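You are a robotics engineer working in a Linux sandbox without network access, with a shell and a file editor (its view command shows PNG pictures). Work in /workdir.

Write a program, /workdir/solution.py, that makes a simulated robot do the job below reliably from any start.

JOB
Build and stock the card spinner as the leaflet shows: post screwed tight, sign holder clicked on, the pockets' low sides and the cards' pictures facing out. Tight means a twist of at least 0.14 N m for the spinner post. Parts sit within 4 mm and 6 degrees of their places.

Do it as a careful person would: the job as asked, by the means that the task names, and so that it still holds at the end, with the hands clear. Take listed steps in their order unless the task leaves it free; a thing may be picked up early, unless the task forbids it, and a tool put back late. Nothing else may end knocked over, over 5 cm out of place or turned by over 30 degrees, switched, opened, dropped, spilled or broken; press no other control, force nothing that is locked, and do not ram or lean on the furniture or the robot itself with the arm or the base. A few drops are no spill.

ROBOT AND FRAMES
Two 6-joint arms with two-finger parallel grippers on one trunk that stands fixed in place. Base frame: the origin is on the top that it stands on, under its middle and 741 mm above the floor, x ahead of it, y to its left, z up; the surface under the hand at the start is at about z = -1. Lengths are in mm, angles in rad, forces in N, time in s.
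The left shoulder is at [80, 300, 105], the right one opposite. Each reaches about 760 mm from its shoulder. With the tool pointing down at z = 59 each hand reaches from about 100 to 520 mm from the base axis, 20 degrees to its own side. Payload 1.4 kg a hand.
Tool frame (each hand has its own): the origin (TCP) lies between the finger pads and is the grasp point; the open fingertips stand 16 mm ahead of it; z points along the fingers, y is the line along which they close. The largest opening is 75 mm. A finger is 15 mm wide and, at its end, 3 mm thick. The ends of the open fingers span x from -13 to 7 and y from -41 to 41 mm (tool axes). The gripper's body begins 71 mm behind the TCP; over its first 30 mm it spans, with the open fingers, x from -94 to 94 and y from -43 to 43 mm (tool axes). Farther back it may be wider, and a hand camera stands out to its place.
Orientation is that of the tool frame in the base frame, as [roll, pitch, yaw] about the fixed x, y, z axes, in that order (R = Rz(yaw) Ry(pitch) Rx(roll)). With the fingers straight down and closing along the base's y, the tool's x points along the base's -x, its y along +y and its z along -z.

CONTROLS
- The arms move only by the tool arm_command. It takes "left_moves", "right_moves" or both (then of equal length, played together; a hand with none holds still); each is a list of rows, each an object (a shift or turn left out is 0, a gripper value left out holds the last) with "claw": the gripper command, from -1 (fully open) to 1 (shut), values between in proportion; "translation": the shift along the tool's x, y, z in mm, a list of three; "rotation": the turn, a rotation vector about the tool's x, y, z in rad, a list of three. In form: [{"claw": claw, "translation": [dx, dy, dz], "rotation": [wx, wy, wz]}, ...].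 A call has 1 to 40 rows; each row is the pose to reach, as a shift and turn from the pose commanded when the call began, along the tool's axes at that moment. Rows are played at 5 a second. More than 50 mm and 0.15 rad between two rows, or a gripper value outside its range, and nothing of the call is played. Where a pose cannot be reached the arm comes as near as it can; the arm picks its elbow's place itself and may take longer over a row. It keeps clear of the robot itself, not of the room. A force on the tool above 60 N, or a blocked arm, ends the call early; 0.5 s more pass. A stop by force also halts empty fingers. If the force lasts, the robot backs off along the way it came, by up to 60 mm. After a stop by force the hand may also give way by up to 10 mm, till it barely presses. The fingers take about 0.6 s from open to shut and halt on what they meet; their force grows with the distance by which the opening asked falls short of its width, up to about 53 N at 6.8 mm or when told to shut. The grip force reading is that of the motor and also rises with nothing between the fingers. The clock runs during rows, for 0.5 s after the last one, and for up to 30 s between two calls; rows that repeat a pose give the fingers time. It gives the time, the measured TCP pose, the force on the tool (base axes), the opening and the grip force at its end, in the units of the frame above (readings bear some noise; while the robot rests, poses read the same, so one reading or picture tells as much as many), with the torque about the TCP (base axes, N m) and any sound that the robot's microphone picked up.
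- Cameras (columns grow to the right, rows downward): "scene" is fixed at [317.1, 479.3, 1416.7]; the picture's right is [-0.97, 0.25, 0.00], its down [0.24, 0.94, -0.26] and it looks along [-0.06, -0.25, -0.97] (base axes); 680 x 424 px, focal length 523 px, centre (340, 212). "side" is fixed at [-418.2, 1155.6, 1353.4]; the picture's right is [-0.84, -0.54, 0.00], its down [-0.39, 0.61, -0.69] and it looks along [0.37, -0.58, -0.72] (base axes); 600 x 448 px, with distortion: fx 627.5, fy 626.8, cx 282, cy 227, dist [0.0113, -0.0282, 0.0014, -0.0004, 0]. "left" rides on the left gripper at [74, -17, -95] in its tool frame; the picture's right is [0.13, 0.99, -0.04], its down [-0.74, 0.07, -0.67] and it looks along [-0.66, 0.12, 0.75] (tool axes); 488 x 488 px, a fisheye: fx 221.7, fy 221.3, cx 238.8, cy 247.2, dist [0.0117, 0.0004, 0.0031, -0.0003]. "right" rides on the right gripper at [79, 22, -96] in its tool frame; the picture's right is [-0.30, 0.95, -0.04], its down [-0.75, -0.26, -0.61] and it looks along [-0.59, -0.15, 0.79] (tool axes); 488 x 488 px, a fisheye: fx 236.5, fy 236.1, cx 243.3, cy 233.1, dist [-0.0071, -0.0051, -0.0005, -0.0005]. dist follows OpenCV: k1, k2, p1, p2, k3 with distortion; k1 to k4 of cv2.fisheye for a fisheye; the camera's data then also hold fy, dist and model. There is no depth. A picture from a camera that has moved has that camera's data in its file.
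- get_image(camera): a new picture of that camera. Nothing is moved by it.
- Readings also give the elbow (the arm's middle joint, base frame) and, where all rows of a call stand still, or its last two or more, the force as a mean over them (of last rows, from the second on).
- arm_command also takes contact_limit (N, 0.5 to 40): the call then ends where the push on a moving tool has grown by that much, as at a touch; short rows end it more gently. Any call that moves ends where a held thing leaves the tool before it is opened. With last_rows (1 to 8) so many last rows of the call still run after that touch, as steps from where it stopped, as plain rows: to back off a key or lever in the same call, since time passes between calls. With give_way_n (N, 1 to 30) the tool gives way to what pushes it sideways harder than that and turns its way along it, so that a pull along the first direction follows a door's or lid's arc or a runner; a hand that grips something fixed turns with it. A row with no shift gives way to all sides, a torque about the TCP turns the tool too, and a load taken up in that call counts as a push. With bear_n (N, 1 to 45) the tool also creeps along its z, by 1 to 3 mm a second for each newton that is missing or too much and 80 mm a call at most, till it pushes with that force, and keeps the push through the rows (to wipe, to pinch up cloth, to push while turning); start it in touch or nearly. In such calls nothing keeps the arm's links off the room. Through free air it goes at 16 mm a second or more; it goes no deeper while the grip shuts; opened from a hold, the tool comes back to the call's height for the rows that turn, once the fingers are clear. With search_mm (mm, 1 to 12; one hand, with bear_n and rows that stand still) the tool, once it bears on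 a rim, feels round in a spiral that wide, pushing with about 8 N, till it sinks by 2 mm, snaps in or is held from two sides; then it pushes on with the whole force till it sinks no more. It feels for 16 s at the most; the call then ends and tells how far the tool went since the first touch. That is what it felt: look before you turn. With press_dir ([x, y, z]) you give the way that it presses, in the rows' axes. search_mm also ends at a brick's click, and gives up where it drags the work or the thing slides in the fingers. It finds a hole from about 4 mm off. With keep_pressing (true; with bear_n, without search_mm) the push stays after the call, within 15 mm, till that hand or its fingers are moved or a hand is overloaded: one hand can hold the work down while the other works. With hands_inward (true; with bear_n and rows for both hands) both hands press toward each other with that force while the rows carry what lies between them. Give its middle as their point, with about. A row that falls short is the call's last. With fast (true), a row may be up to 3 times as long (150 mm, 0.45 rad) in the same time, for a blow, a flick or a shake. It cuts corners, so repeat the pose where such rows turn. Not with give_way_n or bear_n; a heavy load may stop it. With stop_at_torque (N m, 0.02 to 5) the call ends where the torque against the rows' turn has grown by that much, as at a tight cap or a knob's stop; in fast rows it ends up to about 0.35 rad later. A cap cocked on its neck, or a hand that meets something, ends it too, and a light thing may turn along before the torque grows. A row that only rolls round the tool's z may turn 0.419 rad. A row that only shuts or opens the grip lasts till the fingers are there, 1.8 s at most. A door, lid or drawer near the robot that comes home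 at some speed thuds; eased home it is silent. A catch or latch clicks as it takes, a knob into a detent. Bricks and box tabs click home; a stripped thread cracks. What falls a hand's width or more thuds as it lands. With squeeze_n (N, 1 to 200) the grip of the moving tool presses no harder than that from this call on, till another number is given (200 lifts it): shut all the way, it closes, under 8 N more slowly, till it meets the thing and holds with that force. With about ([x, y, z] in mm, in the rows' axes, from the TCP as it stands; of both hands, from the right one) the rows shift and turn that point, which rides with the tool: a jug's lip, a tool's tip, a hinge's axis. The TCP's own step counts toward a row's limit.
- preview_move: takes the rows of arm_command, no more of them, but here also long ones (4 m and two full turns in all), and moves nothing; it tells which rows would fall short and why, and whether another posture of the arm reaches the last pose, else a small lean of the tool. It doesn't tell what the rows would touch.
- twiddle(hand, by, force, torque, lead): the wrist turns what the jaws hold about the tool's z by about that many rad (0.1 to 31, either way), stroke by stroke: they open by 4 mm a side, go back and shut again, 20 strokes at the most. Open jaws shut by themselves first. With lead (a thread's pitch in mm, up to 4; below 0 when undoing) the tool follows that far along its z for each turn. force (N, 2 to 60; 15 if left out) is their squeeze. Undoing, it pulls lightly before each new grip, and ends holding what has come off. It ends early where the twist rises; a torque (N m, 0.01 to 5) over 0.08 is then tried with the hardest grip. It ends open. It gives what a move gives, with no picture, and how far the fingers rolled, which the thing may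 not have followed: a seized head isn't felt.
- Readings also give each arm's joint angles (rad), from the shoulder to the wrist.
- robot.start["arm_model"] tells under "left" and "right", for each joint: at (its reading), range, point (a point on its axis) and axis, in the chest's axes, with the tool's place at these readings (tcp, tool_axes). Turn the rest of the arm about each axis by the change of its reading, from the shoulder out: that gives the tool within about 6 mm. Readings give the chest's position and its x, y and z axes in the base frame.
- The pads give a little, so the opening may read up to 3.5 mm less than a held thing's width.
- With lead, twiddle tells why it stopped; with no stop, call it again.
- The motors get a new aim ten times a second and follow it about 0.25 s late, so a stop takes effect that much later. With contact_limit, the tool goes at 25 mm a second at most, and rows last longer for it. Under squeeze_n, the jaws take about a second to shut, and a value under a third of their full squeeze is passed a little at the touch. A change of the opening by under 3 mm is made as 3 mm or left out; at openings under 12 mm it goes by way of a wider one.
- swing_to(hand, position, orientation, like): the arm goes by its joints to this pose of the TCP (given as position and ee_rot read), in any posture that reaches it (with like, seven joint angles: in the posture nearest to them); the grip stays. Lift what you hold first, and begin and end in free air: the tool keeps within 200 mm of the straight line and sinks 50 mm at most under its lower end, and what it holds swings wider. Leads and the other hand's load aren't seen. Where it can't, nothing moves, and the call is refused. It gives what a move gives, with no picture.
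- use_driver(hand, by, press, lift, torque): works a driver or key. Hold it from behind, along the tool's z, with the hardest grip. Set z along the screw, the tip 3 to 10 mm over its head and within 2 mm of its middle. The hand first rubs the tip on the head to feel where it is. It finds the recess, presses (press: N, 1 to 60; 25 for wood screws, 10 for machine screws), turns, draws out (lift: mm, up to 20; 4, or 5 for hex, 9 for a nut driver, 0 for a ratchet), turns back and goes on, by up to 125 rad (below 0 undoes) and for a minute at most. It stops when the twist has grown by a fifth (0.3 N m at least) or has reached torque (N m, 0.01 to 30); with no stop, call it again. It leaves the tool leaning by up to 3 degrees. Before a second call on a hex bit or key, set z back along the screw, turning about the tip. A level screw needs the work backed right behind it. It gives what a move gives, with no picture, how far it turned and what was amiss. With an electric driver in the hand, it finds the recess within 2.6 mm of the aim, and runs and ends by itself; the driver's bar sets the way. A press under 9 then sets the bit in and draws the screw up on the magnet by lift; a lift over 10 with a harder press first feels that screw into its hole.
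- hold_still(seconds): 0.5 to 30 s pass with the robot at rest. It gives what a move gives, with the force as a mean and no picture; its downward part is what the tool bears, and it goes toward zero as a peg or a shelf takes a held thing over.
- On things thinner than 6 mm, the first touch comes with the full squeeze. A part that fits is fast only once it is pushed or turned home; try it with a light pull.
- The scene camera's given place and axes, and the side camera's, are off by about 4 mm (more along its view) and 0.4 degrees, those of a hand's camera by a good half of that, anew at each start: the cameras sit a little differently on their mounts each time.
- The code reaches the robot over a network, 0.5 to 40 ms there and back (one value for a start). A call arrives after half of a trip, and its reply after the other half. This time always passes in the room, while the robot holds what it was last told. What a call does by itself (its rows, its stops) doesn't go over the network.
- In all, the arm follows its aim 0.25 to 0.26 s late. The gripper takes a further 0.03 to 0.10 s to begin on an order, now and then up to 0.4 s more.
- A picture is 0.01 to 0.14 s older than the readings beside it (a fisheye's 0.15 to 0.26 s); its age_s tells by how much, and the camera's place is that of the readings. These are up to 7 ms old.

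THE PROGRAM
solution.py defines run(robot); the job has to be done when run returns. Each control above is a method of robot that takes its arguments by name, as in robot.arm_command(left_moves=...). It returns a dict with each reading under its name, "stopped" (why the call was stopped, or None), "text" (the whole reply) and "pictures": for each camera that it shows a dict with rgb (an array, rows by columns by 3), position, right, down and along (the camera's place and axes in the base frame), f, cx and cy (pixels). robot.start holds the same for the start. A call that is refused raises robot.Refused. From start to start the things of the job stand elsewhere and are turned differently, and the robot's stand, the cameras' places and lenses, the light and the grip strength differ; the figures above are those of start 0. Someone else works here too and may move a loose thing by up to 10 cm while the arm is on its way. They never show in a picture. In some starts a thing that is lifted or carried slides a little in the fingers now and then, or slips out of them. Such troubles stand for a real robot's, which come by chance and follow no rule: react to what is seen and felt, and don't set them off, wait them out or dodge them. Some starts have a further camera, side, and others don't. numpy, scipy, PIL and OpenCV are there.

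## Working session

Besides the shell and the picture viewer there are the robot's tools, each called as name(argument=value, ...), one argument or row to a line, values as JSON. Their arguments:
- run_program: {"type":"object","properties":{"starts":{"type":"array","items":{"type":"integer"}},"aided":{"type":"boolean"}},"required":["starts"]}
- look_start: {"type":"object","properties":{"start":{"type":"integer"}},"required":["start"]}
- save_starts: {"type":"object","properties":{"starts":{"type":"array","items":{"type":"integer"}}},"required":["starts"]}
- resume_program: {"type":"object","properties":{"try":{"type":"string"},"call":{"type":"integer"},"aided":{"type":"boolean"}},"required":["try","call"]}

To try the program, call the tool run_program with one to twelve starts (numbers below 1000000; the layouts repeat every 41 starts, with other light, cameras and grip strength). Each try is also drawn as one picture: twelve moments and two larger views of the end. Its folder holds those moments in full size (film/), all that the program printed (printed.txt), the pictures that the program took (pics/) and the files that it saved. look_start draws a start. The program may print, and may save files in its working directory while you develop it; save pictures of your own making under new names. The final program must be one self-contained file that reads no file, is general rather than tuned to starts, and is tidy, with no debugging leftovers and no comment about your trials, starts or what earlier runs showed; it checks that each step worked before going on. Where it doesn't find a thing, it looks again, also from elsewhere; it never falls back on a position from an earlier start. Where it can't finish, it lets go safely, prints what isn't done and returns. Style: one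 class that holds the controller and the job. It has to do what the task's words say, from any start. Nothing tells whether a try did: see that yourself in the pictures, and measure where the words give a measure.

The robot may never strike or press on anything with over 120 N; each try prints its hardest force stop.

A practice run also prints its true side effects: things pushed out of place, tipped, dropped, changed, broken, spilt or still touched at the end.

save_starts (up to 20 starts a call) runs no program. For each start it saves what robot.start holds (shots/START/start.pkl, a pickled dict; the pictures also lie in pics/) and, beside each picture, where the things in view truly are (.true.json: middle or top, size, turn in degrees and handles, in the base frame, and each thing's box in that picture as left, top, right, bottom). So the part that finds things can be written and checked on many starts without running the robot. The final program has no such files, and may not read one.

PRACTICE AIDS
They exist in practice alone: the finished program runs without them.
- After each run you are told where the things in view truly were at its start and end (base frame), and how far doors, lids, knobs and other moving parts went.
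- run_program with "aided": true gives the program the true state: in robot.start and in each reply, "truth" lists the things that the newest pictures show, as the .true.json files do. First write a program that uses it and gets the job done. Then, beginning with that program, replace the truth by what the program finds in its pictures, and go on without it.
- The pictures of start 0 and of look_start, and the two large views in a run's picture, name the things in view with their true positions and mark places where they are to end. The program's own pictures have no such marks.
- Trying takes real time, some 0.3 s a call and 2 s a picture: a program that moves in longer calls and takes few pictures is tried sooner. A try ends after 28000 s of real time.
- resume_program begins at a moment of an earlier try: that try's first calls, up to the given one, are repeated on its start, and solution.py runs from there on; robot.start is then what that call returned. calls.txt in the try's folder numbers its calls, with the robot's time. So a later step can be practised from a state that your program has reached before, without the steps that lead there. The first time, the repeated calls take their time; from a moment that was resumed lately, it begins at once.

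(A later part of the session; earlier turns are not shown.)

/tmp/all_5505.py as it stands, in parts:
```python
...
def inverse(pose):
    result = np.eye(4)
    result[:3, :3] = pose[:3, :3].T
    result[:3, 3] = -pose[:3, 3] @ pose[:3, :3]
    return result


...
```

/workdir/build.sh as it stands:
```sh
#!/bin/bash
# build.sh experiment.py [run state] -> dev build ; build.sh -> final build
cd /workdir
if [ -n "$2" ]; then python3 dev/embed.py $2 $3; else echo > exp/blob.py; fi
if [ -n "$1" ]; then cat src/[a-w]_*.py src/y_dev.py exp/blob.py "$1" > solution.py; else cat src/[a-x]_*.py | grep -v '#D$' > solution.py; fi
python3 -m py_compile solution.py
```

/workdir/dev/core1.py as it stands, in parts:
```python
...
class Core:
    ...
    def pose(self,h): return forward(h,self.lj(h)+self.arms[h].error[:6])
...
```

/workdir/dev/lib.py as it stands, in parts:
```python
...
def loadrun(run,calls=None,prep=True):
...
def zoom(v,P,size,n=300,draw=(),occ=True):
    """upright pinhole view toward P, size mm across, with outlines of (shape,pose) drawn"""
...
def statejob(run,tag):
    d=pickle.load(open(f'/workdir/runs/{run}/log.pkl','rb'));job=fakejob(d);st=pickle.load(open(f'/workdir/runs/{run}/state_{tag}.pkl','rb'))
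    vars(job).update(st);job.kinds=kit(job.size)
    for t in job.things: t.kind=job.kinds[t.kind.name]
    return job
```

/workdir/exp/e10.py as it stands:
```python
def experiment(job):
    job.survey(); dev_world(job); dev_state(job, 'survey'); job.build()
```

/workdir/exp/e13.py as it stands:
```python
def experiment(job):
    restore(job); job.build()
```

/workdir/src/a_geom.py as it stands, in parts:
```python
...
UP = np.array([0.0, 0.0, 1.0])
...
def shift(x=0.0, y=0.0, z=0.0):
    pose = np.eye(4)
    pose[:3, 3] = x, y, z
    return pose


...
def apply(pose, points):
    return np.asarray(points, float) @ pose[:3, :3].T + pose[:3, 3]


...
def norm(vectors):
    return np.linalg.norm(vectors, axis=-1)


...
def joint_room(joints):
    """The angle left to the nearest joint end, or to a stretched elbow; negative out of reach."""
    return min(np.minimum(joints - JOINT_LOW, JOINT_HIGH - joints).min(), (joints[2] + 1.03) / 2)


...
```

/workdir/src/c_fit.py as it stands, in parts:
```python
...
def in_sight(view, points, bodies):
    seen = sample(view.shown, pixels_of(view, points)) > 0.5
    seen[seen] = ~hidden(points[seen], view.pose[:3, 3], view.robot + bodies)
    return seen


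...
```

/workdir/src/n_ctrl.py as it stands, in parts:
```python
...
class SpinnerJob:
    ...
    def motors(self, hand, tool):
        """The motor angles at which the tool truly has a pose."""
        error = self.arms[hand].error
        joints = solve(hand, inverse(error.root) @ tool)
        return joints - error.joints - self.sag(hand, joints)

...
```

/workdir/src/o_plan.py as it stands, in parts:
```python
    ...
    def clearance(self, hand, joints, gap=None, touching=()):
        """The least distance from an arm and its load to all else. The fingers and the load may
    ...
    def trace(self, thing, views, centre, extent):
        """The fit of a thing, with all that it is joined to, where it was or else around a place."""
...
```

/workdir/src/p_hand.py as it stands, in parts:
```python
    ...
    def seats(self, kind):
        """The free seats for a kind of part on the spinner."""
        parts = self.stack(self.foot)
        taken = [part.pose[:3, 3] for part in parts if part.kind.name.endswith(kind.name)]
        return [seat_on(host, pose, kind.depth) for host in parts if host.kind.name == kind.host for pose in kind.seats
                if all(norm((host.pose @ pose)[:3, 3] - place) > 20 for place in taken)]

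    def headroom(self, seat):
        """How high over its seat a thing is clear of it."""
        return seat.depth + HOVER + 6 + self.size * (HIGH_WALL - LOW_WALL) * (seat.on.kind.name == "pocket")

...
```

```bash
cd /workdir && dev/tt 051_start343 "TWIST|MOVE|DONE|MISHAP|FOUND|REFIT" 150; dev/tt 051_start343 "STANDING" 150 | tail -3; ./build.sh exp/e13.py 050_start338 card1
```

```text
MOVE post right 0.22 to foot pitch 24 0. 0. 79. swivel 0 call 236 t 412.0
REFIT post 0.63 113 0.42
TWIST 4 0.05 -0.01 0. -0.03
TWIST 4 0.03 0. -0.02 0. 0.01 0.03 0. -0.02 -0.02
TWIST 4 0.02 -0.01 0.01 0.01 0. -0.01 0.01 -0.01 -0.01
MISHAP the foot has slid away call 316
FOUND turntable 0.53 2025 0.6 -0.4 0.2 0. 0. 0.2 err -3.4 -1.3 -1. yaw 0 tilt 0.0/0
MOVE post right 0.22 to foot pitch 24 0. 0. 79. swivel 0 call 341 t 564.6
TWIST 4 0.02 -0.02 -0.01 0. 
TWIST 4 0.01 0. -0.06 0.02 0.04 -0.02 -0.02 -0.02
TWIST 4 0.04 0. 0.04 0.03 0. 0.02 -0.02 0.02
TWIST 4 0.04 0.03 -0.01 0.04 0.01 0. -0.03 -0.02
TWIST 4 -0.06 0. 0.01 -0.03 0. 0. 0.02 -0.01
TWIST 4 -0.02 -0.05 0.03 -0.02 0.01 0.03 -0.03 -0.06
TWIST 4 -0.02 -0.01 0. -0.01 0.03 0.02 -0.02 -0.01
TWIST 4 0.01 -0.04 0. 0. -0.02 0.02 0.01 0.01
TWIST 4 0. -0.1 0. 0. 0.02 0.01 -0.03 -0.01
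TWIST 4 -0.01 -0.03 -0.02 0.06 0.08 0.42
DONE post 0.6 116 0.55 1.5 -0.1 -0.5 -0. -0.2 -0. err -3.1 -1.7 0. tilt 0.0/0 set
STANDING 236 -384 109.0 143 0 236 -384 29.0 -144 0
STANDING 236 -384 109.0 -1 0 236 -384 29.0 -144 0
STANDING 236 -384 108.0 -95 0 236 -384 29.0 -144 0
050_start338 call 1094
```

```bash
cd /workdir && ./build.sh exp/e10.py && df -h /workdir | tail -1 && du -sh runs
```

```text
/dev/vda        252G  7.6G   74G  10% /
5.3G	runs
```

run_program(
  starts=[345,346,347,349,351,352,353,354,357,359],
  aided=true,
)

```text
start 345: the program ran to its end; ended at 1824 s after 1097 calls; force stops 0; side effects: none; picture: runs/052_start345/film.png
truly, at the start (base frame, mm): thrust bearing middle [183.0, -129.0, 5.0], turned -138.0 degrees; spinner turntable middle [301.0, -19.0, 19.0], turned 25.0 degrees; oval sign middle [349.0, -192.0, 32.0], turned -70.0 degrees; card pocket middle [100.0, -471.0, 34.0], turned 71.0 degrees; sleeved greeting middle [68.0, -577.0, 66.0], turned -109.0 degrees; card pocket middle [143.0, -486.0, 34.0], turned 71.0 degrees; sleeved greeting middle [111.0, -591.0, 66.0], turned -109.0 degrees; card pocket middle [187.0, -500.0, 34.0], turned 71.0 degrees; sleeved greeting middle [154.0, -606.0, 66.0], turned -109.0 degrees; card pocket middle [230.0, -515.0, 34.0], turned 71.0 degrees; sleeved greeting middle [197.0, -620.0, 66.0], turned -109.0 degrees; card pocket middle [273.0, -529.0, 34.0], turned 71.0 degrees; sleeved greeting middle [240.0, -635.0, 66.0], turned -109.0 degrees; spinner post middle [301.0, -166.0, 58.0], turned 60.0 degrees; sign holder middle [235.0, -145.0, 15.0], turned 50.0 degrees; yellow t-shirt middle [353.0, 296.0, 20.0], its own corners (two of the hem, then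 the upper outer ends) [[385.0, 338.0, -7.0], [364.0, 275.0, -8.0], [353.0, 208.0, -7.0], [333.0, 368.0, -7.0]], the middle of its top edge [326.0, 246.0, 14.0], 20% lying open
truly, at the end (base frame, mm): thrust bearing middle [254.0, -330.0, 17.0], turned -81.0 degrees; spinner turntable middle [254.0, -330.0, 40.0], turned 135.0 degrees; oval sign middle [255.0, -330.0, 213.0], turned 0.0 degrees; card pocket middle [323.0, -364.0, 62.0], turned 63.0 degrees; sleeved greeting middle [243.0, -407.0, 99.0], turned -9.0 degrees; card pocket middle [220.0, -262.0, 62.0], turned -153.0 degrees; sleeved greeting middle [325.0, -364.0, 99.0], turned 64.0 degrees; card pocket middle [242.0, -405.0, 62.0], turned -9.0 degrees; sleeved greeting middle [308.0, -277.0, 99.0], turned 135.0 degrees; card pocket middle [308.0, -276.0, 62.0], turned 135.0 degrees; sleeved greeting middle [218.0, -260.0, 99.0], turned -153.0 degrees; card pocket middle [179.0, -341.0, 62.0], turned -81.0 degrees; sleeved greeting middle [176.0, -340.0, 99.0], turned -81.0 degrees; spinner post middle [254.0, -330.0, 120.0], turned -110.0 degrees; sign holder middle [254.0, -330.0, 183.0], turned 20.0 degrees; yellow t-shirt middle [353.0, 296.0, 20.0], its own corners (two of the hem, then the upper outer ends) [[385.0, 338.0, -7.0], [364.0, 275.0, -8.0], [353.0, 208.0, -7.0], [333.0, 368.0, -7.0]], the middle of its top edge [326.0, 246.0, 14.0], 20% lying open
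The spinner is built and stocked.

start 346: the program ran to its end; ended at 1860 s after 1078 calls; force stops 0; side effects: none; picture: runs/052_start346/film.png
truly, at the start (base frame, mm): thrust bearing middle [287.0, 310.0, 8.0], turned -153.0 degrees; spinner turntable middle [383.0, 425.0, 21.0], turned 152.0 degrees; oval sign middle [454.0, 265.0, 33.0], turned 101.0 degrees; card pocket middle [222.0, -48.0, 35.0], turned -97.0 degrees; sleeved greeting middle [211.0, -151.0, 65.0], turned -98.0 degrees; card pocket middle [264.0, -54.0, 35.0], turned 82.0 degrees; sleeved greeting middle [253.0, -157.0, 65.0], turned -98.0 degrees; card pocket middle [306.0, -60.0, 35.0], turned 82.0 degrees; sleeved greeting middle [295.0, -163.0, 65.0], turned -98.0 degrees; card pocket middle [348.0, -66.0, 35.0], turned 82.0 degrees; sleeved greeting middle [336.0, -168.0, 65.0], turned -98.0 degrees; card pocket middle [390.0, -72.0, 35.0], turned 82.0 degrees; sleeved greeting middle [378.0, -174.0, 65.0], turned -98.0 degrees; spinner post middle [389.0, 272.0, 57.0], turned -127.0 degrees; sign holder middle [338.0, 278.0, 17.0], turned 167.0 degrees; turntable board middle [378.0, 391.0, 6.0], turned -100.0 degrees
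truly, at the end (base frame, mm): thrust bearing middle [397.0, 122.0, 19.0], turned -149.0 degrees; spinner turntable middle [397.0, 123.0, 40.0], turned 78.0 degrees; oval sign middle [397.0, 122.0, 201.0], turned 150.0 degrees; card pocket middle [332.0, 93.0, 61.0], turned -66.0 degrees; sleeved greeting middle [433.0, 186.0, 95.0], turned 150.0 degrees; card pocket middle [432.0, 185.0, 61.0], turned 150.0 degrees; sleeved greeting middle [348.0, 174.0, 95.0], turned -136.0 degrees; card pocket middle [349.0, 175.0, 61.0], turned -136.0 degrees; sleeved greeting middle [331.0, 94.0, 95.0], turned -66.0 degrees; card pocket middle [466.0, 109.0, 61.0], turned 78.0 degrees; sleeved greeting middle [403.0, 53.0, 95.0], turned 6.0 degrees; card pocket middle [404.0, 52.0, 61.0], turned 6.0 degrees; sleeved greeting middle [466.0, 109.0, 95.0], turned 78.0 degrees; spinner post middle [397.0, 122.0, 115.0], turned 78.0 degrees; sign holder middle [397.0, 122.0, 173.0], turned 138.0 degrees; tea towel middle [211.0, -453.0, 16.0], its own corners [[194.0, -580.0, -4.0], [264.0, -449.0, -3.0], [197.0, -358.0, -4.0], [107.0, -507.0, -4.0]], 22% lying open
The spinner is built and stocked.

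start 347: the program ran to its end; ended at 1854 s after 1059 calls; force stops 0; side effects: none; picture: runs/052_start347/film.png
truly, at the start (base frame, mm): thrust bearing middle [292.0, 53.0, 7.0], turned 115.0 degrees; spinner turntable middle [375.0, 171.0, 20.0], turned 52.0 degrees; oval sign middle [448.0, 57.0, 31.0], turned -13.0 degrees; card pocket middle [223.0, -287.0, 33.0], turned 79.0 degrees; sleeved greeting middle [207.0, -385.0, 62.0], turned -101.0 degrees; card pocket middle [263.0, -295.0, 33.0], turned 79.0 degrees; sleeved greeting middle [247.0, -393.0, 62.0], turned -101.0 degrees; card pocket middle [303.0, -303.0, 33.0], turned -101.0 degrees; sleeved greeting middle [287.0, -401.0, 62.0], turned -101.0 degrees; card pocket middle [343.0, -311.0, 33.0], turned -100.0 degrees; sleeved greeting middle [327.0, -408.0, 62.0], turned -101.0 degrees; card pocket middle [383.0, -318.0, 33.0], turned 79.0 degrees; sleeved greeting middle [367.0, -416.0, 62.0], turned -101.0 degrees; spinner post middle [403.0, 22.0, 54.0], turned -67.0 degrees; sign holder middle [341.0, 48.0, 16.0], turned 168.0 degrees; tea towel middle [202.0, -688.0, 16.0], its own corners [[187.0, -815.0, -4.0], [256.0, -684.0, -3.0], [189.0, -593.0, -4.0], [99.0, -743.0, -4.0]], 22% lying open
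truly, at the end (base frame, mm): thrust bearing middle [387.0, -121.0, 18.0], turned 104.0 degrees; spinner turntable middle [387.0, -120.0, 38.0], turned -60.0 degrees; oval sign middle [387.0, -120.0, 193.0], turned 30.0 degrees; card pocket middle [327.0, -155.0, 58.0], turned -60.0 degrees; sleeved greeting middle [400.0, -188.0, 91.0], turned 13.0 degrees; card pocket middle [415.0, -58.0, 58.0], turned 155.0 degrees; sleeved greeting middle [458.0, -129.0, 91.0], turned 84.0 degrees; card pocket middle [335.0, -74.0, 58.0], turned -132.0 degrees; sleeved greeting middle [336.0, -73.0, 91.0], turned -132.0 degrees; card pocket middle [401.0, -187.0, 58.0], turned 12.0 degrees; sleeved greeting middle [416.0, -58.0, 91.0], turned 154.0 degrees; card pocket middle [455.0, -128.0, 58.0], turned 84.0 degrees; sleeved greeting middle [325.0, -155.0, 91.0], turned -60.0 degrees; spinner post middle [387.0, -120.0, 110.0], turned 34.0 degrees; sign holder middle [387.0, -120.0, 167.0], turned 154.0 degrees; pocket rack middle [294.0, -350.0, 8.0], turned -101.0 degrees
Looking again: the holder is not home yet.
The spinner is built and stocked.

start 349: the program ran to its end; ended at 1950 s after 1110 calls; force stops 0; side effects: none; picture: runs/052_start349/film.png
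truly, at the start (base frame, mm): thrust bearing middle [265.0, 389.0, 12.0], turned -137.0 degrees; spinner turntable middle [360.0, 513.0, 25.0], turned -128.0 degrees; oval sign middle [399.0, 373.0, 37.0], turned -82.0 degrees; card pocket middle [210.0, 14.0, 40.0], turned 86.0 degrees; sleeved greeting middle [200.0, -92.0, 71.0], turned -93.0 degrees; card pocket middle [254.0, 12.0, 40.0], turned 87.0 degrees; sleeved greeting middle [244.0, -95.0, 71.0], turned -93.0 degrees; card pocket middle [298.0, 9.0, 40.0], turned 87.0 degrees; sleeved greeting middle [288.0, -97.0, 71.0], turned -93.0 degrees; card pocket middle [342.0, 7.0, 40.0], turned 86.0 degrees; sleeved greeting middle [332.0, -100.0, 71.0], turned -93.0 degrees; card pocket middle [386.0, 5.0, 40.0], turned 87.0 degrees; sleeved greeting middle [376.0, -102.0, 71.0], turned -93.0 degrees; spinner post middle [359.0, 391.0, 62.0], turned 124.0 degrees; sign holder middle [317.0, 382.0, 21.0], turned -22.0 degrees; spinner foot middle [389.0, 184.0, 39.0], turned -67.0 degrees
truly, at the end (base frame, mm): thrust bearing middle [390.0, 184.0, 23.0], turned -69.0 degrees; spinner turntable middle [389.0, 184.0, 45.0], turned 18.0 degrees; oval sign middle [390.0, 184.0, 212.0], turned -15.0 degrees; card pocket middle [329.0, 227.0, 67.0], turned -126.0 degrees; sleeved greeting middle [413.0, 257.0, 102.0], turned 162.0 degrees; card pocket middle [330.0, 140.0, 67.0], turned -54.0 degrees; sleeved greeting middle [327.0, 228.0, 102.0], turned -126.0 degrees; card pocket middle [412.0, 255.0, 67.0], turned 162.0 degrees; sleeved greeting middle [466.0, 184.0, 102.0], turned 90.0 degrees; card pocket middle [464.0, 184.0, 67.0], turned 90.0 degrees; sleeved greeting middle [414.0, 115.0, 102.0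], turned 18.0 degrees; card pocket middle [413.0, 113.0, 67.0], turned 18.0 degrees; sleeved greeting middle [329.0, 140.0, 102.0], turned -53.0 degrees; spinner post middle [390.0, 184.0, 123.0], turned -127.0 degrees; sign holder middle [390.0, 184.0, 184.0], turned -53.0 degrees; tea towel middle [235.0, -366.0, 20.0], its own corners [[228.0, -494.0, -1.0], [288.0, -359.0, 1.0], [215.0, -273.0, -1.0], [135.0, -428.0, -1.0]], 22% lying open
The spinner is built and stocked.

start 351: the program ran to its end; ended at 1993 s after 1044 calls; force stops 0; side effects: none; picture: runs/052_start351/film.png
truly, at the start (base frame, mm): thrust bearing middle [286.0, 309.0, 9.0], turned -116.0 degrees; spinner turntable middle [383.0, 439.0, 23.0], turned -6.0 degrees; oval sign middle [441.0, 301.0, 35.0], turned -70.0 degrees; card pocket middle [235.0, -44.0, 37.0], turned 84.0 degrees; sleeved greeting middle [222.0, -155.0, 70.0], turned -95.0 degrees; card pocket middle [280.0, -48.0, 37.0], turned 85.0 degrees; sleeved greeting middle [267.0, -159.0, 70.0], turned -95.0 degrees; card pocket middle [326.0, -52.0, 37.0], turned 85.0 degrees; sleeved greeting middle [313.0, -163.0, 70.0], turned -95.0 degrees; card pocket middle [371.0, -56.0, 37.0], turned 85.0 degrees; sleeved greeting middle [358.0, -167.0, 70.0], turned -95.0 degrees; card pocket middle [417.0, -60.0, 37.0], turned 85.0 degrees; sleeved greeting middle [404.0, -171.0, 70.0], turned -95.0 degrees; spinner post middle [409.0, 291.0, 61.0], turned -106.0 degrees; sign holder middle [361.0, 301.0, 18.0], turned 105.0 degrees; turntable board middle [378.0, 403.0, 7.0], turned -97.0 degrees
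truly, at the end (base frame, mm): thrust bearing middle [396.0, 103.0, 20.0], turned -160.0 degrees; spinner turntable middle [396.0, 103.0, 43.0], turned -117.0 degrees; oval sign middle [440.0, 301.0, 35.0], turned -70.0 degrees; card pocket middle [472.0, 116.0, 65.0], turned 99.0 degrees; sleeved greeting middle [432.0, 33.0, 102.0], turned 27.0 degrees; card pocket middle [409.0, 179.0, 65.0], turned 171.0 degrees; sleeved greeting middle [475.0, 116.0, 102.0], turned 99.0 degrees; card pocket middle [431.0, 35.0, 65.0], turned 27.0 degrees; sleeved greeting middle [341.0, 47.0, 102.0], turned -45.0 degrees; card pocket middle [342.0, 49.0, 65.0], turned -45.0 degrees; sleeved greeting middle [293.0, -97.0, 21.0], turned -104.0 degrees; card pocket middle [328.0, 138.0, 65.0], turned -116.0 degrees; sleeved greeting middle [404.0, -171.0, 70.0], turned -95.0 degrees; spinner post middle [396.0, 103.0, 124.0], turned 73.0 degrees; sign holder middle [360.0, 301.0, 18.0], turned 104.0 degrees; tea towel middle [252.0, -453.0, 16.0], its own corners [[242.0, -581.0, -5.0], [305.0, -447.0, -3.0], [233.0, -360.0, -5.0], [151.0, -514.0, -5.0]], 22% lying open
Looking again: there is no way for the card.
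Looking again: the card is not between the fingers.
Looking again: the card is not between the fingers.
Looking again: there is no way to the card.
Stopping: the card is not between the fingers.
Not done: the cards in the pockets, the holder clicked on, the sign in its holder.

start 352: the program ran to its end; ended at 1895 s after 1040 calls; force stops 0; side effects: none; picture: runs/052_start352/film.png
truly, at the start (base frame, mm): thrust bearing middle [207.0, 249.0, 8.0], turned 53.0 degrees; spinner turntable middle [282.0, 377.0, 21.0], turned -120.0 degrees; oval sign middle [341.0, 262.0, 32.0], turned 67.0 degrees; card pocket middle [168.0, -121.0, 34.0], turned 94.0 degrees; sleeved greeting middle [171.0, -223.0, 64.0], turned -86.0 degrees; card pocket middle [210.0, -119.0, 34.0], turned 94.0 degrees; sleeved greeting middle [213.0, -220.0, 64.0], turned -86.0 degrees; card pocket middle [251.0, -116.0, 34.0], turned 94.0 degrees; sleeved greeting middle [255.0, -217.0, 64.0], turned -86.0 degrees; card pocket middle [293.0, -113.0, 34.0], turned 94.0 degrees; sleeved greeting middle [296.0, -215.0, 64.0], turned -86.0 degrees; card pocket middle [335.0, -110.0, 34.0], turned -87.0 degrees; sleeved greeting middle [338.0, -212.0, 64.0], turned -86.0 degrees; spinner post middle [312.0, 264.0, 56.0], turned -177.0 degrees; sign holder middle [257.0, 249.0, 16.0], turned -146.0 degrees; turntable board middle [282.0, 343.0, 6.0], turned -90.0 degrees
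truly, at the end (base frame, mm): thrust bearing middle [327.0, 120.0, 18.0], turned 79.0 degrees; spinner turntable middle [328.0, 120.0, 40.0], turned 121.0 degrees; oval sign middle [327.0, 120.0, 198.0], turned -165.0 degrees; card pocket middle [311.0, 188.0, 60.0], turned -166.0 degrees; sleeved greeting middle [258.0, 125.0, 94.0], turned -95.0 degrees; card pocket middle [300.0, 55.0, 60.0], turned -23.0 degrees; sleeved greeting middle [390.0, 157.0, 94.0], turned 121.0 degrees; card pocket middle [381.0, 74.0, 60.0], turned 49.0 degrees; sleeved greeting middle [311.0, 187.0, 94.0], turned -166.0 degrees; card pocket middle [257.0, 126.0, 60.0], turned -95.0 degrees; sleeved greeting middle [382.0, 75.0, 94.0], turned 49.0 degrees; card pocket middle [388.0, 156.0, 60.0], turned 121.0 degrees; sleeved greeting middle [299.0, 54.0, 94.0], turned -23.0 degrees; spinner post middle [327.0, 120.0, 114.0], turned -30.0 degrees; sign holder middle [327.0, 120.0, 171.0], turned -116.0 degrees; tea towel middle [192.0, -512.0, 16.0], its own corners [[184.0, -640.0, -4.0], [245.0, -505.0, -3.0], [172.0, -419.0, -4.0], [92.0, -574.0, -4.0]], 22% lying open
The spinner is built and stocked.

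start 353: the program ran to its end; ended at 2005 s after 1130 calls; force stops 0; side effects: none; picture: runs/052_start353/film.png
truly, at the start (base frame, mm): thrust bearing middle [268.0, 94.0, 9.0], turned 96.0 degrees; spinner turntable middle [352.0, 226.0, 23.0], turned 18.0 degrees; oval sign middle [437.0, 72.0, 35.0], turned 39.0 degrees; card pocket middle [228.0, -285.0, 37.0], turned 84.0 degrees; sleeved greeting middle [213.0, -391.0, 68.0], turned -96.0 degrees; card pocket middle [272.0, -290.0, 37.0], turned 84.0 degrees; sleeved greeting middle [257.0, -396.0, 68.0], turned -96.0 degrees; card pocket middle [316.0, -295.0, 37.0], turned 84.0 degrees; sleeved greeting middle [301.0, -401.0, 68.0], turned -96.0 degrees; card pocket middle [360.0, -299.0, 37.0], turned 84.0 degrees; sleeved greeting middle [345.0, -406.0, 68.0], turned -96.0 degrees; card pocket middle [404.0, -304.0, 37.0], turned 84.0 degrees; sleeved greeting middle [388.0, -410.0, 68.0], turned -96.0 degrees; spinner post middle [358.0, 73.0, 60.0], turned 107.0 degrees; sign holder middle [321.0, 92.0, 18.0], turned -115.0 degrees; tea towel middle [242.0, -686.0, 17.0], its own corners [[234.0, -814.0, -4.0], [296.0, -679.0, -2.0], [223.0, -593.0, -4.0], [142.0, -748.0, -4.0]], 22% lying open
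truly, at the end (base frame, mm): thrust bearing middle [407.0, -123.0, 20.0], turned 24.0 degrees; spinner turntable middle [407.0, -124.0, 43.0], turned 58.0 degrees; oval sign middle [407.0, -123.0, 210.0], turned 30.0 degrees; card pocket middle [389.0, -196.0, 64.0], turned -14.0 degrees; sleeved greeting middle [379.0, -52.0, 100.0], turned -158.0 degrees; card pocket middle [470.0, -162.0, 64.0], turned 59.0 degrees; sleeved greeting middle [334.0, -129.0, 100.0], turned -86.0 degrees; card pocket middle [464.0, -76.0, 64.0], turned 131.0 degrees; sleeved greeting middle [464.0, -75.0, 100.0], turned 131.0 degrees; card pocket middle [333.0, -129.0, 64.0], turned -86.0 degrees; sleeved greeting middle [471.0, -162.0, 100.0], turned 60.0 degrees; card pocket middle [379.0, -54.0, 64.0], turned -158.0 degrees; sleeved greeting middle [388.0, -195.0, 100.0], turned -13.0 degrees; spinner post middle [407.0, -123.0, 121.0], turned 82.0 degrees; sign holder middle [407.0, -123.0, 182.0], turned -145.0 degrees; yellow t-shirt middle [346.0, 500.0, 24.0], its own corners (two of the hem, then the upper outer ends) [[370.0, 546.0, -3.0], [360.0, 481.0, -3.0], [361.0, 413.0, -3.0], [314.0, 568.0, -3.0]], the middle of its top edge [328.0, 446.0, 18.0], 20% lying open
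The spinner is built and stocked.

start 354: the program ran to its end; ended at 2050 s after 1190 calls; force stops 0; side effects: none; picture: runs/052_start354/film.png
truly, at the start (base frame, mm): thrust bearing middle [214.0, 153.0, 8.0], turned -134.0 degrees; spinner turntable middle [286.0, 261.0, 21.0], turned 154.0 degrees; oval sign middle [374.0, 119.0, 33.0], turned 56.0 degrees; card pocket middle [233.0, -238.0, 35.0], turned 92.0 degrees; sleeved greeting middle [234.0, -344.0, 66.0], turned -88.0 degrees; card pocket middle [276.0, -236.0, 35.0], turned 92.0 degrees; sleeved greeting middle [278.0, -342.0, 66.0], turned -88.0 degrees; card pocket middle [320.0, -234.0, 35.0], turned 92.0 degrees; sleeved greeting middle [321.0, -340.0, 66.0], turned -88.0 degrees; card pocket middle [363.0, -232.0, 35.0], turned 92.0 degrees; sleeved greeting middle [365.0, -338.0, 66.0], turned -88.0 degrees; card pocket middle [407.0, -231.0, 35.0], turned 92.0 degrees; sleeved greeting middle [408.0, -336.0, 66.0], turned -88.0 degrees; spinner post middle [313.0, 113.0, 58.0], turned 60.0 degrees; sign holder middle [265.0, 127.0, 17.0], turned -166.0 degrees; pocket rack middle [322.0, -286.0, 8.0], turned -88.0 degrees
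truly, at the end (base frame, mm): thrust bearing middle [331.0, -4.0, 19.0], turned 128.0 degrees; spinner turntable middle [331.0, -4.0, 41.0], turned 2.0 degrees; oval sign middle [331.0, -4.0, 206.0], turned 136.0 degrees; card pocket middle [333.0, -77.0, 62.0], turned 2.0 degrees; sleeved greeting middle [332.0, -78.0, 97.0], turned 3.0 degrees; card pocket middle [372.0, 57.0, 62.0], turned 146.0 degrees; sleeved greeting middle [260.0, -29.0, 97.0], turned -71.0 degrees; card pocket middle [262.0, -29.0, 62.0], turned -70.0 degrees; sleeved greeting middle [372.0, 57.0, 97.0], turned 146.0 degrees; card pocket middle [286.0, 54.0, 62.0], turned -142.0 degrees; sleeved greeting middle [287.0, 55.0, 97.0], turned -142.0 degrees; card pocket middle [401.0, -25.0, 62.0], turned 74.0 degrees; sleeved greeting middle [402.0, -24.0, 97.0], turned 74.0 degrees; spinner post middle [331.0, -4.0, 118.0], turned 128.0 degrees; sign holder middle [331.0, -4.0, 178.0], turned -150.0 degrees; yellow t-shirt middle [267.0, 563.0, 23.0], its own corners (two of the hem, then the upper outer ends) [[285.0, 612.0, -4.0], [282.0, 546.0, -4.0], [291.0, 479.0, -4.0], [227.0, 627.0, -4.0]], the middle of its top edge [254.0, 508.0, 17.0], 20% lying open
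Looking again: the holder is not home yet.
The spinner is built and stocked.

start 357: the program ran to its end; ended at 2114 s after 1243 calls; force stops 0; side effects: none; picture: runs/052_start357/film.png
truly, at the start (base frame, mm): thrust bearing middle [230.0, 64.0, 4.0], turned -148.0 degrees; spinner turntable middle [272.0, 207.0, 17.0], turned 125.0 degrees; oval sign middle [392.0, 101.0, 29.0], turned 101.0 degrees; card pocket middle [311.0, -291.0, 31.0], turned 103.0 degrees; sleeved greeting middle [331.0, -391.0, 61.0], turned -77.0 degrees; card pocket middle [352.0, -281.0, 31.0], turned 105.0 degrees; sleeved greeting middle [372.0, -381.0, 61.0], turned -77.0 degrees; card pocket middle [393.0, -271.0, 31.0], turned -76.0 degrees; sleeved greeting middle [413.0, -372.0, 61.0], turned -77.0 degrees; card pocket middle [434.0, -262.0, 31.0], turned 103.0 degrees; sleeved greeting middle [454.0, -362.0, 61.0], turned -77.0 degrees; card pocket middle [475.0, -252.0, 31.0], turned 103.0 degrees; sleeved greeting middle [495.0, -352.0, 61.0], turned -77.0 degrees; spinner post middle [349.0, 86.0, 53.0], turned 117.0 degrees; sign holder middle [279.0, 76.0, 13.0], turned 51.0 degrees; turntable board middle [280.0, 174.0, 2.0], turned -76.0 degrees
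truly, at the end (base frame, mm): thrust bearing middle [413.0, -84.0, 15.0], turned -160.0 degrees; spinner turntable middle [413.0, -84.0, 36.0], turned 75.0 degrees; oval sign middle [412.0, -84.0, 196.0], turned 135.0 degrees; card pocket middle [347.0, -110.0, 56.0], turned -68.0 degrees; sleeved greeting middle [348.0, -111.0, 91.0], turned -68.0 degrees; card pocket middle [417.0, -155.0, 56.0], turned 3.0 degrees; sleeved greeting middle [366.0, -30.0, 91.0], turned -141.0 degrees; card pocket middle [481.0, -101.0, 56.0], turned 77.0 degrees; sleeved greeting middle [452.0, -23.0, 91.0], turned 147.0 degrees; card pocket middle [367.0, -29.0, 56.0], turned -141.0 degrees; sleeved greeting middle [481.0, -100.0, 91.0], turned 77.0 degrees; card pocket middle [451.0, -24.0, 56.0], turned 147.0 degrees; sleeved greeting middle [417.0, -154.0, 91.0], turned 3.0 degrees; spinner post middle [412.0, -84.0, 111.0], turned -163.0 degrees; sign holder middle [412.0, -84.0, 169.0], turned 21.0 degrees; yellow t-shirt middle [188.0, 491.0, 20.0], its own corners (two of the hem, then the upper outer ends) [[196.0, 542.0, -7.0], [206.0, 477.0, -8.0], [228.0, 413.0, -8.0], [136.0, 546.0, -8.0]], the middle of its top edge [186.0, 434.0, 13.0], 20% lying open
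The spinner is built and stocked.

start 359: the program ran to its end; ended at 2025 s after 1179 calls; force stops 0; side effects: none; picture: runs/052_start359/film.png
truly, at the start (base frame, mm): thrust bearing middle [146.0, 414.0, 12.0], turned -136.0 degrees; spinner turntable middle [225.0, 561.0, 26.0], turned 99.0 degrees; oval sign middle [332.0, 436.0, 39.0], turned -88.0 degrees; card pocket middle [188.0, 58.0, 42.0], turned 95.0 degrees; sleeved greeting middle [195.0, -56.0, 75.0], turned -85.0 degrees; card pocket middle [235.0, 62.0, 42.0], turned 95.0 degrees; sleeved greeting middle [242.0, -52.0, 75.0], turned -85.0 degrees; card pocket middle [282.0, 67.0, 42.0], turned 95.0 degrees; sleeved greeting middle [289.0, -48.0, 75.0], turned -85.0 degrees; card pocket middle [329.0, 71.0, 42.0], turned 95.0 degrees; sleeved greeting middle [336.0, -44.0, 75.0], turned -85.0 degrees; card pocket middle [376.0, 75.0, 42.0], turned 95.0 degrees; sleeved greeting middle [383.0, -40.0, 75.0], turned -85.0 degrees; spinner post middle [269.0, 407.0, 66.0], turned 114.0 degrees; sign holder middle [202.0, 415.0, 22.0], turned 159.0 degrees; turntable board middle [226.0, 523.0, 10.0], turned -88.0 degrees
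truly, at the end (base frame, mm): thrust bearing middle [360.0, 250.0, 24.0], turned -161.0 degrees; spinner turntable middle [360.0, 250.0, 48.0], turned 87.0 degrees; oval sign middle [361.0, 250.0, 227.0], turned 165.0 degrees; card pocket middle [382.0, 174.0, 71.0], turned 16.0 degrees; sleeved greeting middle [390.0, 327.0, 109.0], turned 159.0 degrees; card pocket middle [298.0, 300.0, 71.0], turned -129.0 degrees; sleeved greeting middle [297.0, 301.0, 109.0], turned -129.0 degrees; card pocket middle [294.0, 207.0, 71.0], turned -56.0 degrees; sleeved greeting middle [440.0, 248.0, 109.0], turned 87.0 degrees; card pocket middle [388.0, 325.0, 71.0], turned 159.0 degrees; sleeved greeting middle [383.0, 176.0, 109.0], turned 16.0 degrees; card pocket middle [440.0, 246.0, 71.0], turned 87.0 degrees; sleeved greeting middle [295.0, 207.0, 109.0], turned -56.0 degrees; spinner post middle [360.0, 250.0, 131.0], turned 7.0 degrees; sign holder middle [360.0, 250.0, 196.0], turned 68.0 degrees; tea towel middle [279.0, -343.0, 19.0], its own corners [[292.0, -470.0, -2.0], [331.0, -327.0, 0.0], [245.0, -254.0, -2.0], [190.0, -420.0, -2.0]], 22% lying open
The spinner is built and stocked.
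```

```bash
cd /workdir; dev/tt 052_start351 "MOVE card|MISHAP|FOUND|REFIT card|SPIN|SLID|STATE card|STATE mis" 150 | tail -32
```

```text
STATE card2s 877
MOVE card right 2.12 to pocket pitch 40 0. 0. 100. swivel 0 call 877 t 1495.3
REFIT card 0.79 115 1.26
MISHAP there is no way for the card call 889
STATE mishap889 889
FOUND turntable 0.54 3386 0.4 -0.5 0.5 -0. -0. -0. err -3. 1.2 -1.4 yaw 0 tilt 0.0/0
FOUND card 0.35 605 0.2 -2.3 5.1 0.7 2.6 -0.1 err -45.8 2.4 2.4 yaw 0 tilt 1.4/4
STATE card2 928
MOVE card right 2.62 to pocket pitch 40 0. 0. 100. swivel 0 call 928 t 1607.0
REFIT card 0.42 148 0.69
MISHAP the card is not between the fingers call 938
STATE mishap938 938
FOUND turntable 0.53 2925 -0.2 -0.1 -0.8 -0. 0. -0. err -3.2 1.1 -2.2 yaw 0 tilt 0.0/0
FOUND card 0.34 186 0.1 0.9 3.4 -2.4 -2. 0.2 err -53.3 7.3 5.2 yaw -1 tilt 8.8/4
STATE card2 963
MOVE card right 3.13 to pocket pitch 40 0. 0. 90. swivel 0 call 963 t 1734.1
REFIT card 0.38 134 0.98
MISHAP the card is not between the fingers call 971
STATE mishap971 971
FOUND turntable 0.51 2709 0.2 0.5 0.2 -0. 0. 0.1 err -3. 1.5 -2. yaw 0 tilt 0.0/0
FOUND card 0.36 181 -1.4 3.2 5.8 1.8 -0.9 0.5 err -57.9 9.7 10.7 yaw -0 tilt 11.2/4
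STATE card2 995
MOVE card right 4.52 to pocket pitch 40 0. 0. 90. swivel 0 call 995 t 1849.0
MISHAP there is no way to the card call 995
STATE mishap995 995
FOUND turntable 0.51 3380 -0.7 -0.5 1.1 -0. -0. -0.1 err -3.7 1.1 -0.9 yaw 0 tilt 0.0/0
FOUND card 0.34 594 1.3 -7.1 -1.5 1.3 -2.6 1.5 err -59.2 1. 8.6 yaw 1 tilt 13.8/4
STATE card2 1034
MOVE card right 5.83 to pocket pitch 40 0. 0. 90. swivel 0 call 1034 t 1949.9
REFIT card 0.42 132 4.88
MISHAP the card is not between the fingers call 1043
STATE mishap1043 1043
```

```bash
cd /workdir && dev/seg 052_start351 877 893 | cut -c1-200; cd dev; cat > t70.py <<'EOF'
from lib import *
job=statejob('052_start351','mishap889');h='right';arm=job.arms[h];th=arm.held
print('gap',arm.gap,'start clear',job.clearance(h,arm.aim),job.why,arm.aim)
for s in job.seats(th.kind):
    above=s.on.pose@s.pose@shift(th.kind.stand_off,0,job.headroom(s));q=job.motors(h,above@inverse(arm.in_hand))
    print(q,joint_room(q),job.clearance(h,q),job.why)
print([t.kind.name for t in job.things])
EOF
python3 t70.py
```

```text
 877 l follow<travel 13 169.3 447.4 308 lag -0.6 2.5 -0.7 F 1 -1 2 gap 17 0.1
STATE card2s 877
MOVE card right 2.12 to pocket pitch 40 0 0 100 swivel 0 call 877
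 878 r follow<travel 16 352.3 -171.6 156.6 lag 0.4 -1.1 2.6 F 1 0 0 gap 17 0.1
fit 132 card 880 share 0.79 115 d -1.1 0.5 -0.1 -0 0.5 0.1 err -2.6 1.4 -2.8 yaw 0 tilt 3.8/4
fit 133 card 880 share 0.79 0.64 0.74 0.54 0.65 0.54 0.55 0.45 0.51 0.44 0.77 0.64 0.67 0.51 0.63 0.34 0.34 0.33 0.42 0.29 0.44 0.
 0.31 0.25 0.34 0.44 0.33 0.41 0.27 0.24 0.26 0.25 0.26 0.33 0.31 0.42 0.29 0.41 0.5 0.52 0.44 0.49 0.44 0.33 0.33 0.33 0.29 0.32 
 0.51 0.44 0.5 0.53 0.43 0.5 0.44 0.78 0.41 0.68 0.38 0.5 0.47 0.44 0.39 0.42 0.36 0.2 0.22 0.27 0.22 0.28 0.79 0.65 0.74 0.52 0.4
 0.33 0.42 0.28 0.44 0.42 0.62 0.4 0.38 0.79 0.64 0.73 0.53 0.44 0.35 0.54 0.32 0.36 0.31 0.77 0.64 0.69 0.41 0.63 0.31 0.31 0.3 0
REFIT card 0.79 115 1.26
 settle -1.1 1.3 0.5 -0.1 -0 -0.5 bias -1.1 1.3 0.5
 883 r take_hold 6 349.9 -170.4 118.1 lag -0.9 -0.7 -0.6 F 1 0 2 gap 17 0.1
 settle 1.2 -0.4 -2.7 0.4 -0.5 -0.3 bias 0.1 0.9 -2.2
 886 r move_fingers<take_hold 4 351.2 -169.8 112.8 lag -0.6 -0.3 0.9 F 0 0 0 gap 2.9 23.6
 887 r lift 6 352.5 -169.8 131.3 lag 0.3 -0.2 -1.3 F 0 0 0 gap 2.9 24.2
 888 r follow<travel 27 341.7 -125.9 252.4 lag 19.8 -265.2 30.1 F -1 0 1 gap 0 44.4 stopped in row 10 right hand: the held thing l
 889 r aim_afresh<follow 0 341.7 -125.9 252.4 lag 0.1 -0.2 0 F 0 0 0 gap 0 44.4
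MISHAP there is no way for the card call 889
STATE mishap889 889
 890 l move_fingers<recover 4 169.5 447.2 307.9 lag -0.4 2.3 -0.8 F 0 0 0 gap 31.2 0.1
 891 r move_fingers<recover 4 341.6 -125.9 252.5 lag 0.2 -0.4 0 F 0 0 0 gap 13.9 0.1
 892 r follow<travel 14 237.2 -350.6 302.5 lag 1.5 -0.3 -0.4 F 0 -1 1 gap 13.9 0
 893 l follow<travel 13 338.2 141.7 194.8 lag -1.2 3.9 1.9 F 2 1 2 gap 74.6 0.2
gap 0.0 start clear 128.68037391434808 1 [ 0.3  -0.23  0.13  0.91  0.69 -0.62]
[ 1.08  0.9  -1.22  1.51 -0.64  1.17] -0.09356907670576342 -1.2882028239770351 7
[ 1.    0.52 -0.7   0.99  0.1  -0.01] 0.16708244205364692 12.097397040625815 10
['turntable', 'foot', 'rack', 'post', 'holder', 'bearing', 'sign', 'pocket', 'pocket', 'pocket', 'pocket', 'pocket', 'stocked card', 'stocked card', 'stocked card', 'card', 'card']
```

```bash
cd /workdir/dev; cat > t71.py <<'EOF'
from lib import *
job=statejob('052_start351','mishap938');th=[c for c in job.cards if not c.on][0]
d=loadrun('052_start351',calls=(905,932));ims=[]
for v in d['views']:
    print(v.call,v.hand,[(t['centre'],t['tilt']) for t in v.truth or [] if t['name']=='sleeved greeting' and t['centre'][1]<-30])
    if norm(v.pose[:3,3]-th.pose[:3,3])<420 and in_sight(v,th.pose[None,:3,3]+60*UP,[]).all(): ims.append(zoom(v,apply(th.pose,[0,0,55]),260,250,[(th.kind.shape,th.pose)]))
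ims=ims[:8]
while len(ims)%4: ims.append(0*ims[0])
cv2.imwrite('v.png',np.vstack([np.hstack(ims[i:i+4]) for i in range(0,len(ims),4)])[...,::-1])
EOF
rm -f v.png; python3 t71.py; grep -n "^def fit" -A62 ../src/c_fit.py
```

```text
907 right [([293.0, -97.0, 21.0], 91), ([404.0, -171.0, 70.0], 4)]
910 right [([293.0, -97.0, 21.0], 91), ([404.0, -171.0, 70.0], 4)]
913 left [([293.0, -97.0, 21.0], 91), ([404.0, -171.0, 70.0], 4)]
916 left [([293.0, -97.0, 21.0], 91), ([404.0, -171.0, 70.0], 4)]
919 right [([293.0, -97.0, 21.0], 91), ([404.0, -171.0, 70.0], 4)]
922 right [([293.0, -97.0, 21.0], 91), ([404.0, -171.0, 70.0], 4)]
925 right [([293.0, -97.0, 21.0], 91), ([404.0, -171.0, 70.0], 4)]
928 right [([293.0, -97.0, 21.0], 91), ([404.0, -171.0, 70.0], 4)]
931 right [([293.0, -97.0, 21.0], 91), ([404.0, -171.0, 70.0], 4)]
75:def fit(views, shape, pose, spread, bodies=(), pivot=None, within=np.inf):
76-    """Moves a shape onto its edges in the views.
77-
78-    The spread tells how far it may shift and turn, in the frame of the pivot (its own, if none is
79-    given), and grow; only edges within a distance of the pivot count. The result holds the pose,
80-    the growth, and the share of the outline that lies on edges."""
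81-    spread, total, rng = np.maximum(spread, 1e-6), np.zeros(7), np.random.default_rng(0)
82-    start, bodies = pose if pivot is None else pivot, list(bodies)
83-    axes, local = start[:3, :3], inverse(start) @ pose
84-    span = 2 * (spread[:3].max() + spread[3:].max() * shape.reach / 2)
85-    for width in (1.0, 0.4, 0.15, 0.0, 0.0):
86-        found = [find_edges(view, shape, pose, bodies, width * span + abs(total[6]) * shape.reach)
87-                 for view in views]
88-        found = [np.concatenate(each) for each in zip(*found)]
89-        points, slopes, offsets, strengths = (each[norm(found[0] - start[:3, 3]) < within] for each in found)
90-        levers, slopes = (points - apply(start, total[:3])) @ axes, slopes @ axes
91-        jacobian = np.hstack([slopes, np.cross(levers, slopes), (levers * slopes).sum(1)[:, None]])
92-        offsets = offsets - jacobian[:, 6:] * total[6]
93-        blur = np.maximum(0.8, 0.3 * width * norm(jacobian * spread))[:, None]
94-        step = np.zeros(7)
95-        if width:
96-            some = rng.permutation(len(points))[:500]
97-            tries = np.vstack([step, rng.normal(size=(500, 7)) * spread * width])
98-            misses = ((tries @ jacobian[some].T)[..., None] - offsets[some]) / blur[some]
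99-            scores = (strengths[some] / (1 + misses ** 2)).max(2).sum(1)
100-            step = tries[np.argmax(scores * (1 - 0.004 * norm((total + tries) / spread) ** 2))]
101-        for tolerance in np.geomspace(1.3, 0.7, 6):
102-            misses = offsets - (jacobian @ step)[:, None]
103-            weights = strengths * np.exp(-0.5 * (misses / (tolerance * blur)) ** 2)
104-            share = weights.max(1).sum() / (len(points) + 1)
105-            weights *= strengths / (weights.sum(1)[:, None] + 0.15) / (2 * blur) ** 2
106-            normal = jacobian.T * weights.sum(1) @ jacobian + np.diag(spread ** -2)
107-            step = step + np.linalg.solve(normal, jacobian.T @ (weights * misses).sum(1)
108-                                          - (total + step) / spread ** 2)
109-        total = total + step
110-        pose = start @ to_pose(total) @ local
111-    return SimpleNamespace(pose=pose, growth=total[6], share=share, count=len(points), change=total)
112-
113-
114-# ---------------------------------------------------------------------------- finding
115-
116-def ramp(values, zero, one):
117-    return np.clip((values - zero) / (one - zero), 0, 1)
118-
119-
120-def colour_map(view, colour):
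121-    """How well each pixel has a colour, with the hand's own dark grey fingers as the standard."""
122-    rgb = cv2.GaussianBlur(view.rgb.astype(np.float32), (0, 0), 0.8) + 2
123-    tones = np.log(rgb / sample(rgb, view.finger_pixels).mean(0))
124-    light, red, blue = tones.mean(2), tones[..., 0] - tones[..., 1], tones[..., 2] - tones[..., 1]
125-    if colour == "pink":
126-        return ramp(red, 0.18, 0.3) * ramp(blue, 0.03, 0.12)
127-    if colour == "teal":
128-        return ramp(red, -0.32, -0.48)
129-    if colour == "brass":
130-        return ramp(blue, -0.35, -0.6) * ramp(red, 0.08, 0.22)
131-    grey = ramp(np.hypot(red, blue - 0.03), 0.15, 0.08)
132-    grey = grey * ramp(light, 0.5, 0.85) if colour == "white" else grey
133-    return cv2.morphologyEx(grey, cv2.MORPH_CLOSE, np.ones((5, 5)))
134-
135-
136-def unhidden(view):
137-    """Where a view shows the room and not the robot."""
```

View /workdir/dev/v.png

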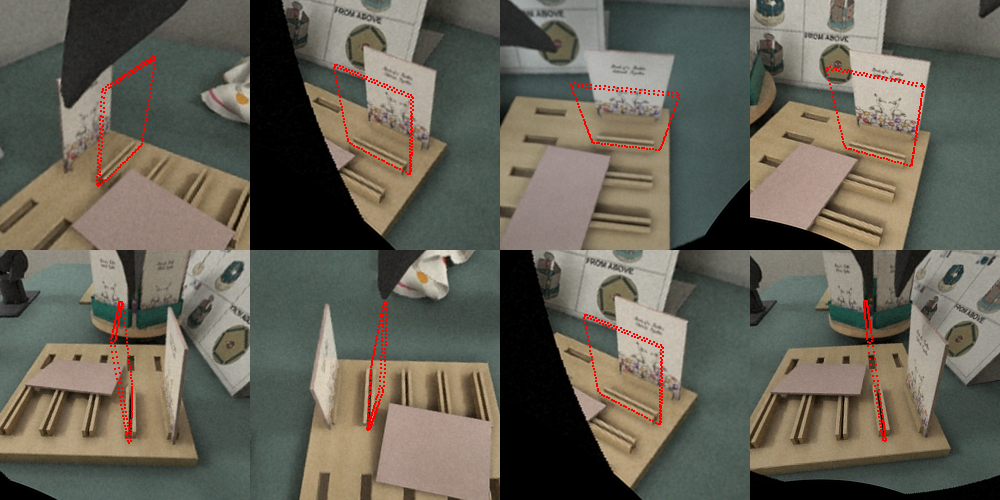

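```bash
cd /workdir; cat > dev/t72.py <<'EOF'
import glob,re,collections
N=collections.Counter();seen=set()
for f in sorted(glob.glob('/workdir/runs/*/trace.txt')):
    mv='';n=0
    for l in open(f):
        if l.startswith('MOVE'):
            mv=l.split()[1];n+=1;N[mv]+=1
        if 'held thing l' in l: print(f.split('/')[3],mv,n,l.split()[2],re.search(r' t (\S+)',l)[1],l[l.find('stopped'):][:110].strip())
        if l.startswith('SLID'): print('     ',f.split('/')[3],n,l.strip())
print(N)
EOF
python3 dev/t72.py
```

```text
027_start127 turntable 2 glide<carry_out 301.4 stopped in row 7 (left hand): the held thing left the tool; the commanded pose is now the measured one
028_start131 turntable 2 follow<travel 304.8 stopped in row 4 (left hand): the held thing left the tool; the commanded pose is now the measured one
028_start133 turntable 2 glide<lift 315.1 stopped in row 4 (left hand): the held thing left the tool; the commanded pose is now the measured one
031_start191 post 3 follow<travel 411.7 stopped in row 7 (left hand): the held thing left the tool; the commanded pose is now the measured one
031_start200 bearing 1 glide<lift 230.1 stopped in row 6 (left hand): the held thing left the tool; the commanded pose is now the measured one
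031_start204 bearing 1 glide<slide_home 271.0 stopped in row 3 (left hand): the held thing left the tool; the commanded pose is now the measured one
031_start204 bearing 1 glide<slide_home 314.1 stopped in row 5 (left hand): the held thing left the tool; the commanded pose is now the measured one
043_start248 bearing 1 glide<lift 228.0 stopped in row 6 (left hand): the held thing left the tool; the commanded pose is now the measured one
      049_start245 1 SLID bearing 1.18 1.38 [-0.8  0.2 -0.7 -3.8 -3.9  0. ]
      049_start288 2 SLID turntable 1.08 2.09 [-0.8  0.1 -3.3  1.4  2.7 -0.5]
      049_start288 10 SLID card 1.41 1.73 [-0.2 -0.1 -4.   0.1  0.1  0.1]
      049_start317 11 SLID card 0.97 1.42 [ 0.8 -0.3 -9.   0.1 -0.5  0.2]
      050_start341 3 SLID post 1.2 2.07 [  0.4  -0.  -15.8  -0.4  -1.   -0. ]
      050_start341 11 SLID card 1.38 1.83 [-0.1  0.1 -5.5 -0.1 -0.  -0.1]
      052_start345 2 SLID turntable 1.72 2.01 [ 0.3 -0.5  1.3 -1.  -0.5  0.1]
      052_start345 2 SLID turntable 1.75 2.03 [ 0.3 -0.4  1.3 -1.  -0.4  0.1]
052_start351 card 12 follow<travel 1519.6 stopped in row 10 (right hand): the held thing left the tool; the commanded pose is now the measured one
      052_start359 1 SLID bearing 1.28 1.51 [ 0.6 -2.  -3.  -7.6 -2.1  0. ]
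      052_start359 15 SLID sign 1.01 1.26 [ 0.6  0.   2.3  0.2  1.2 -0.1]
Counter({'pocket': 259, 'card': 227, 'bearing': 71, 'turntable': 65, 'post': 62, 'sign': 47, 'holder': 45})
```

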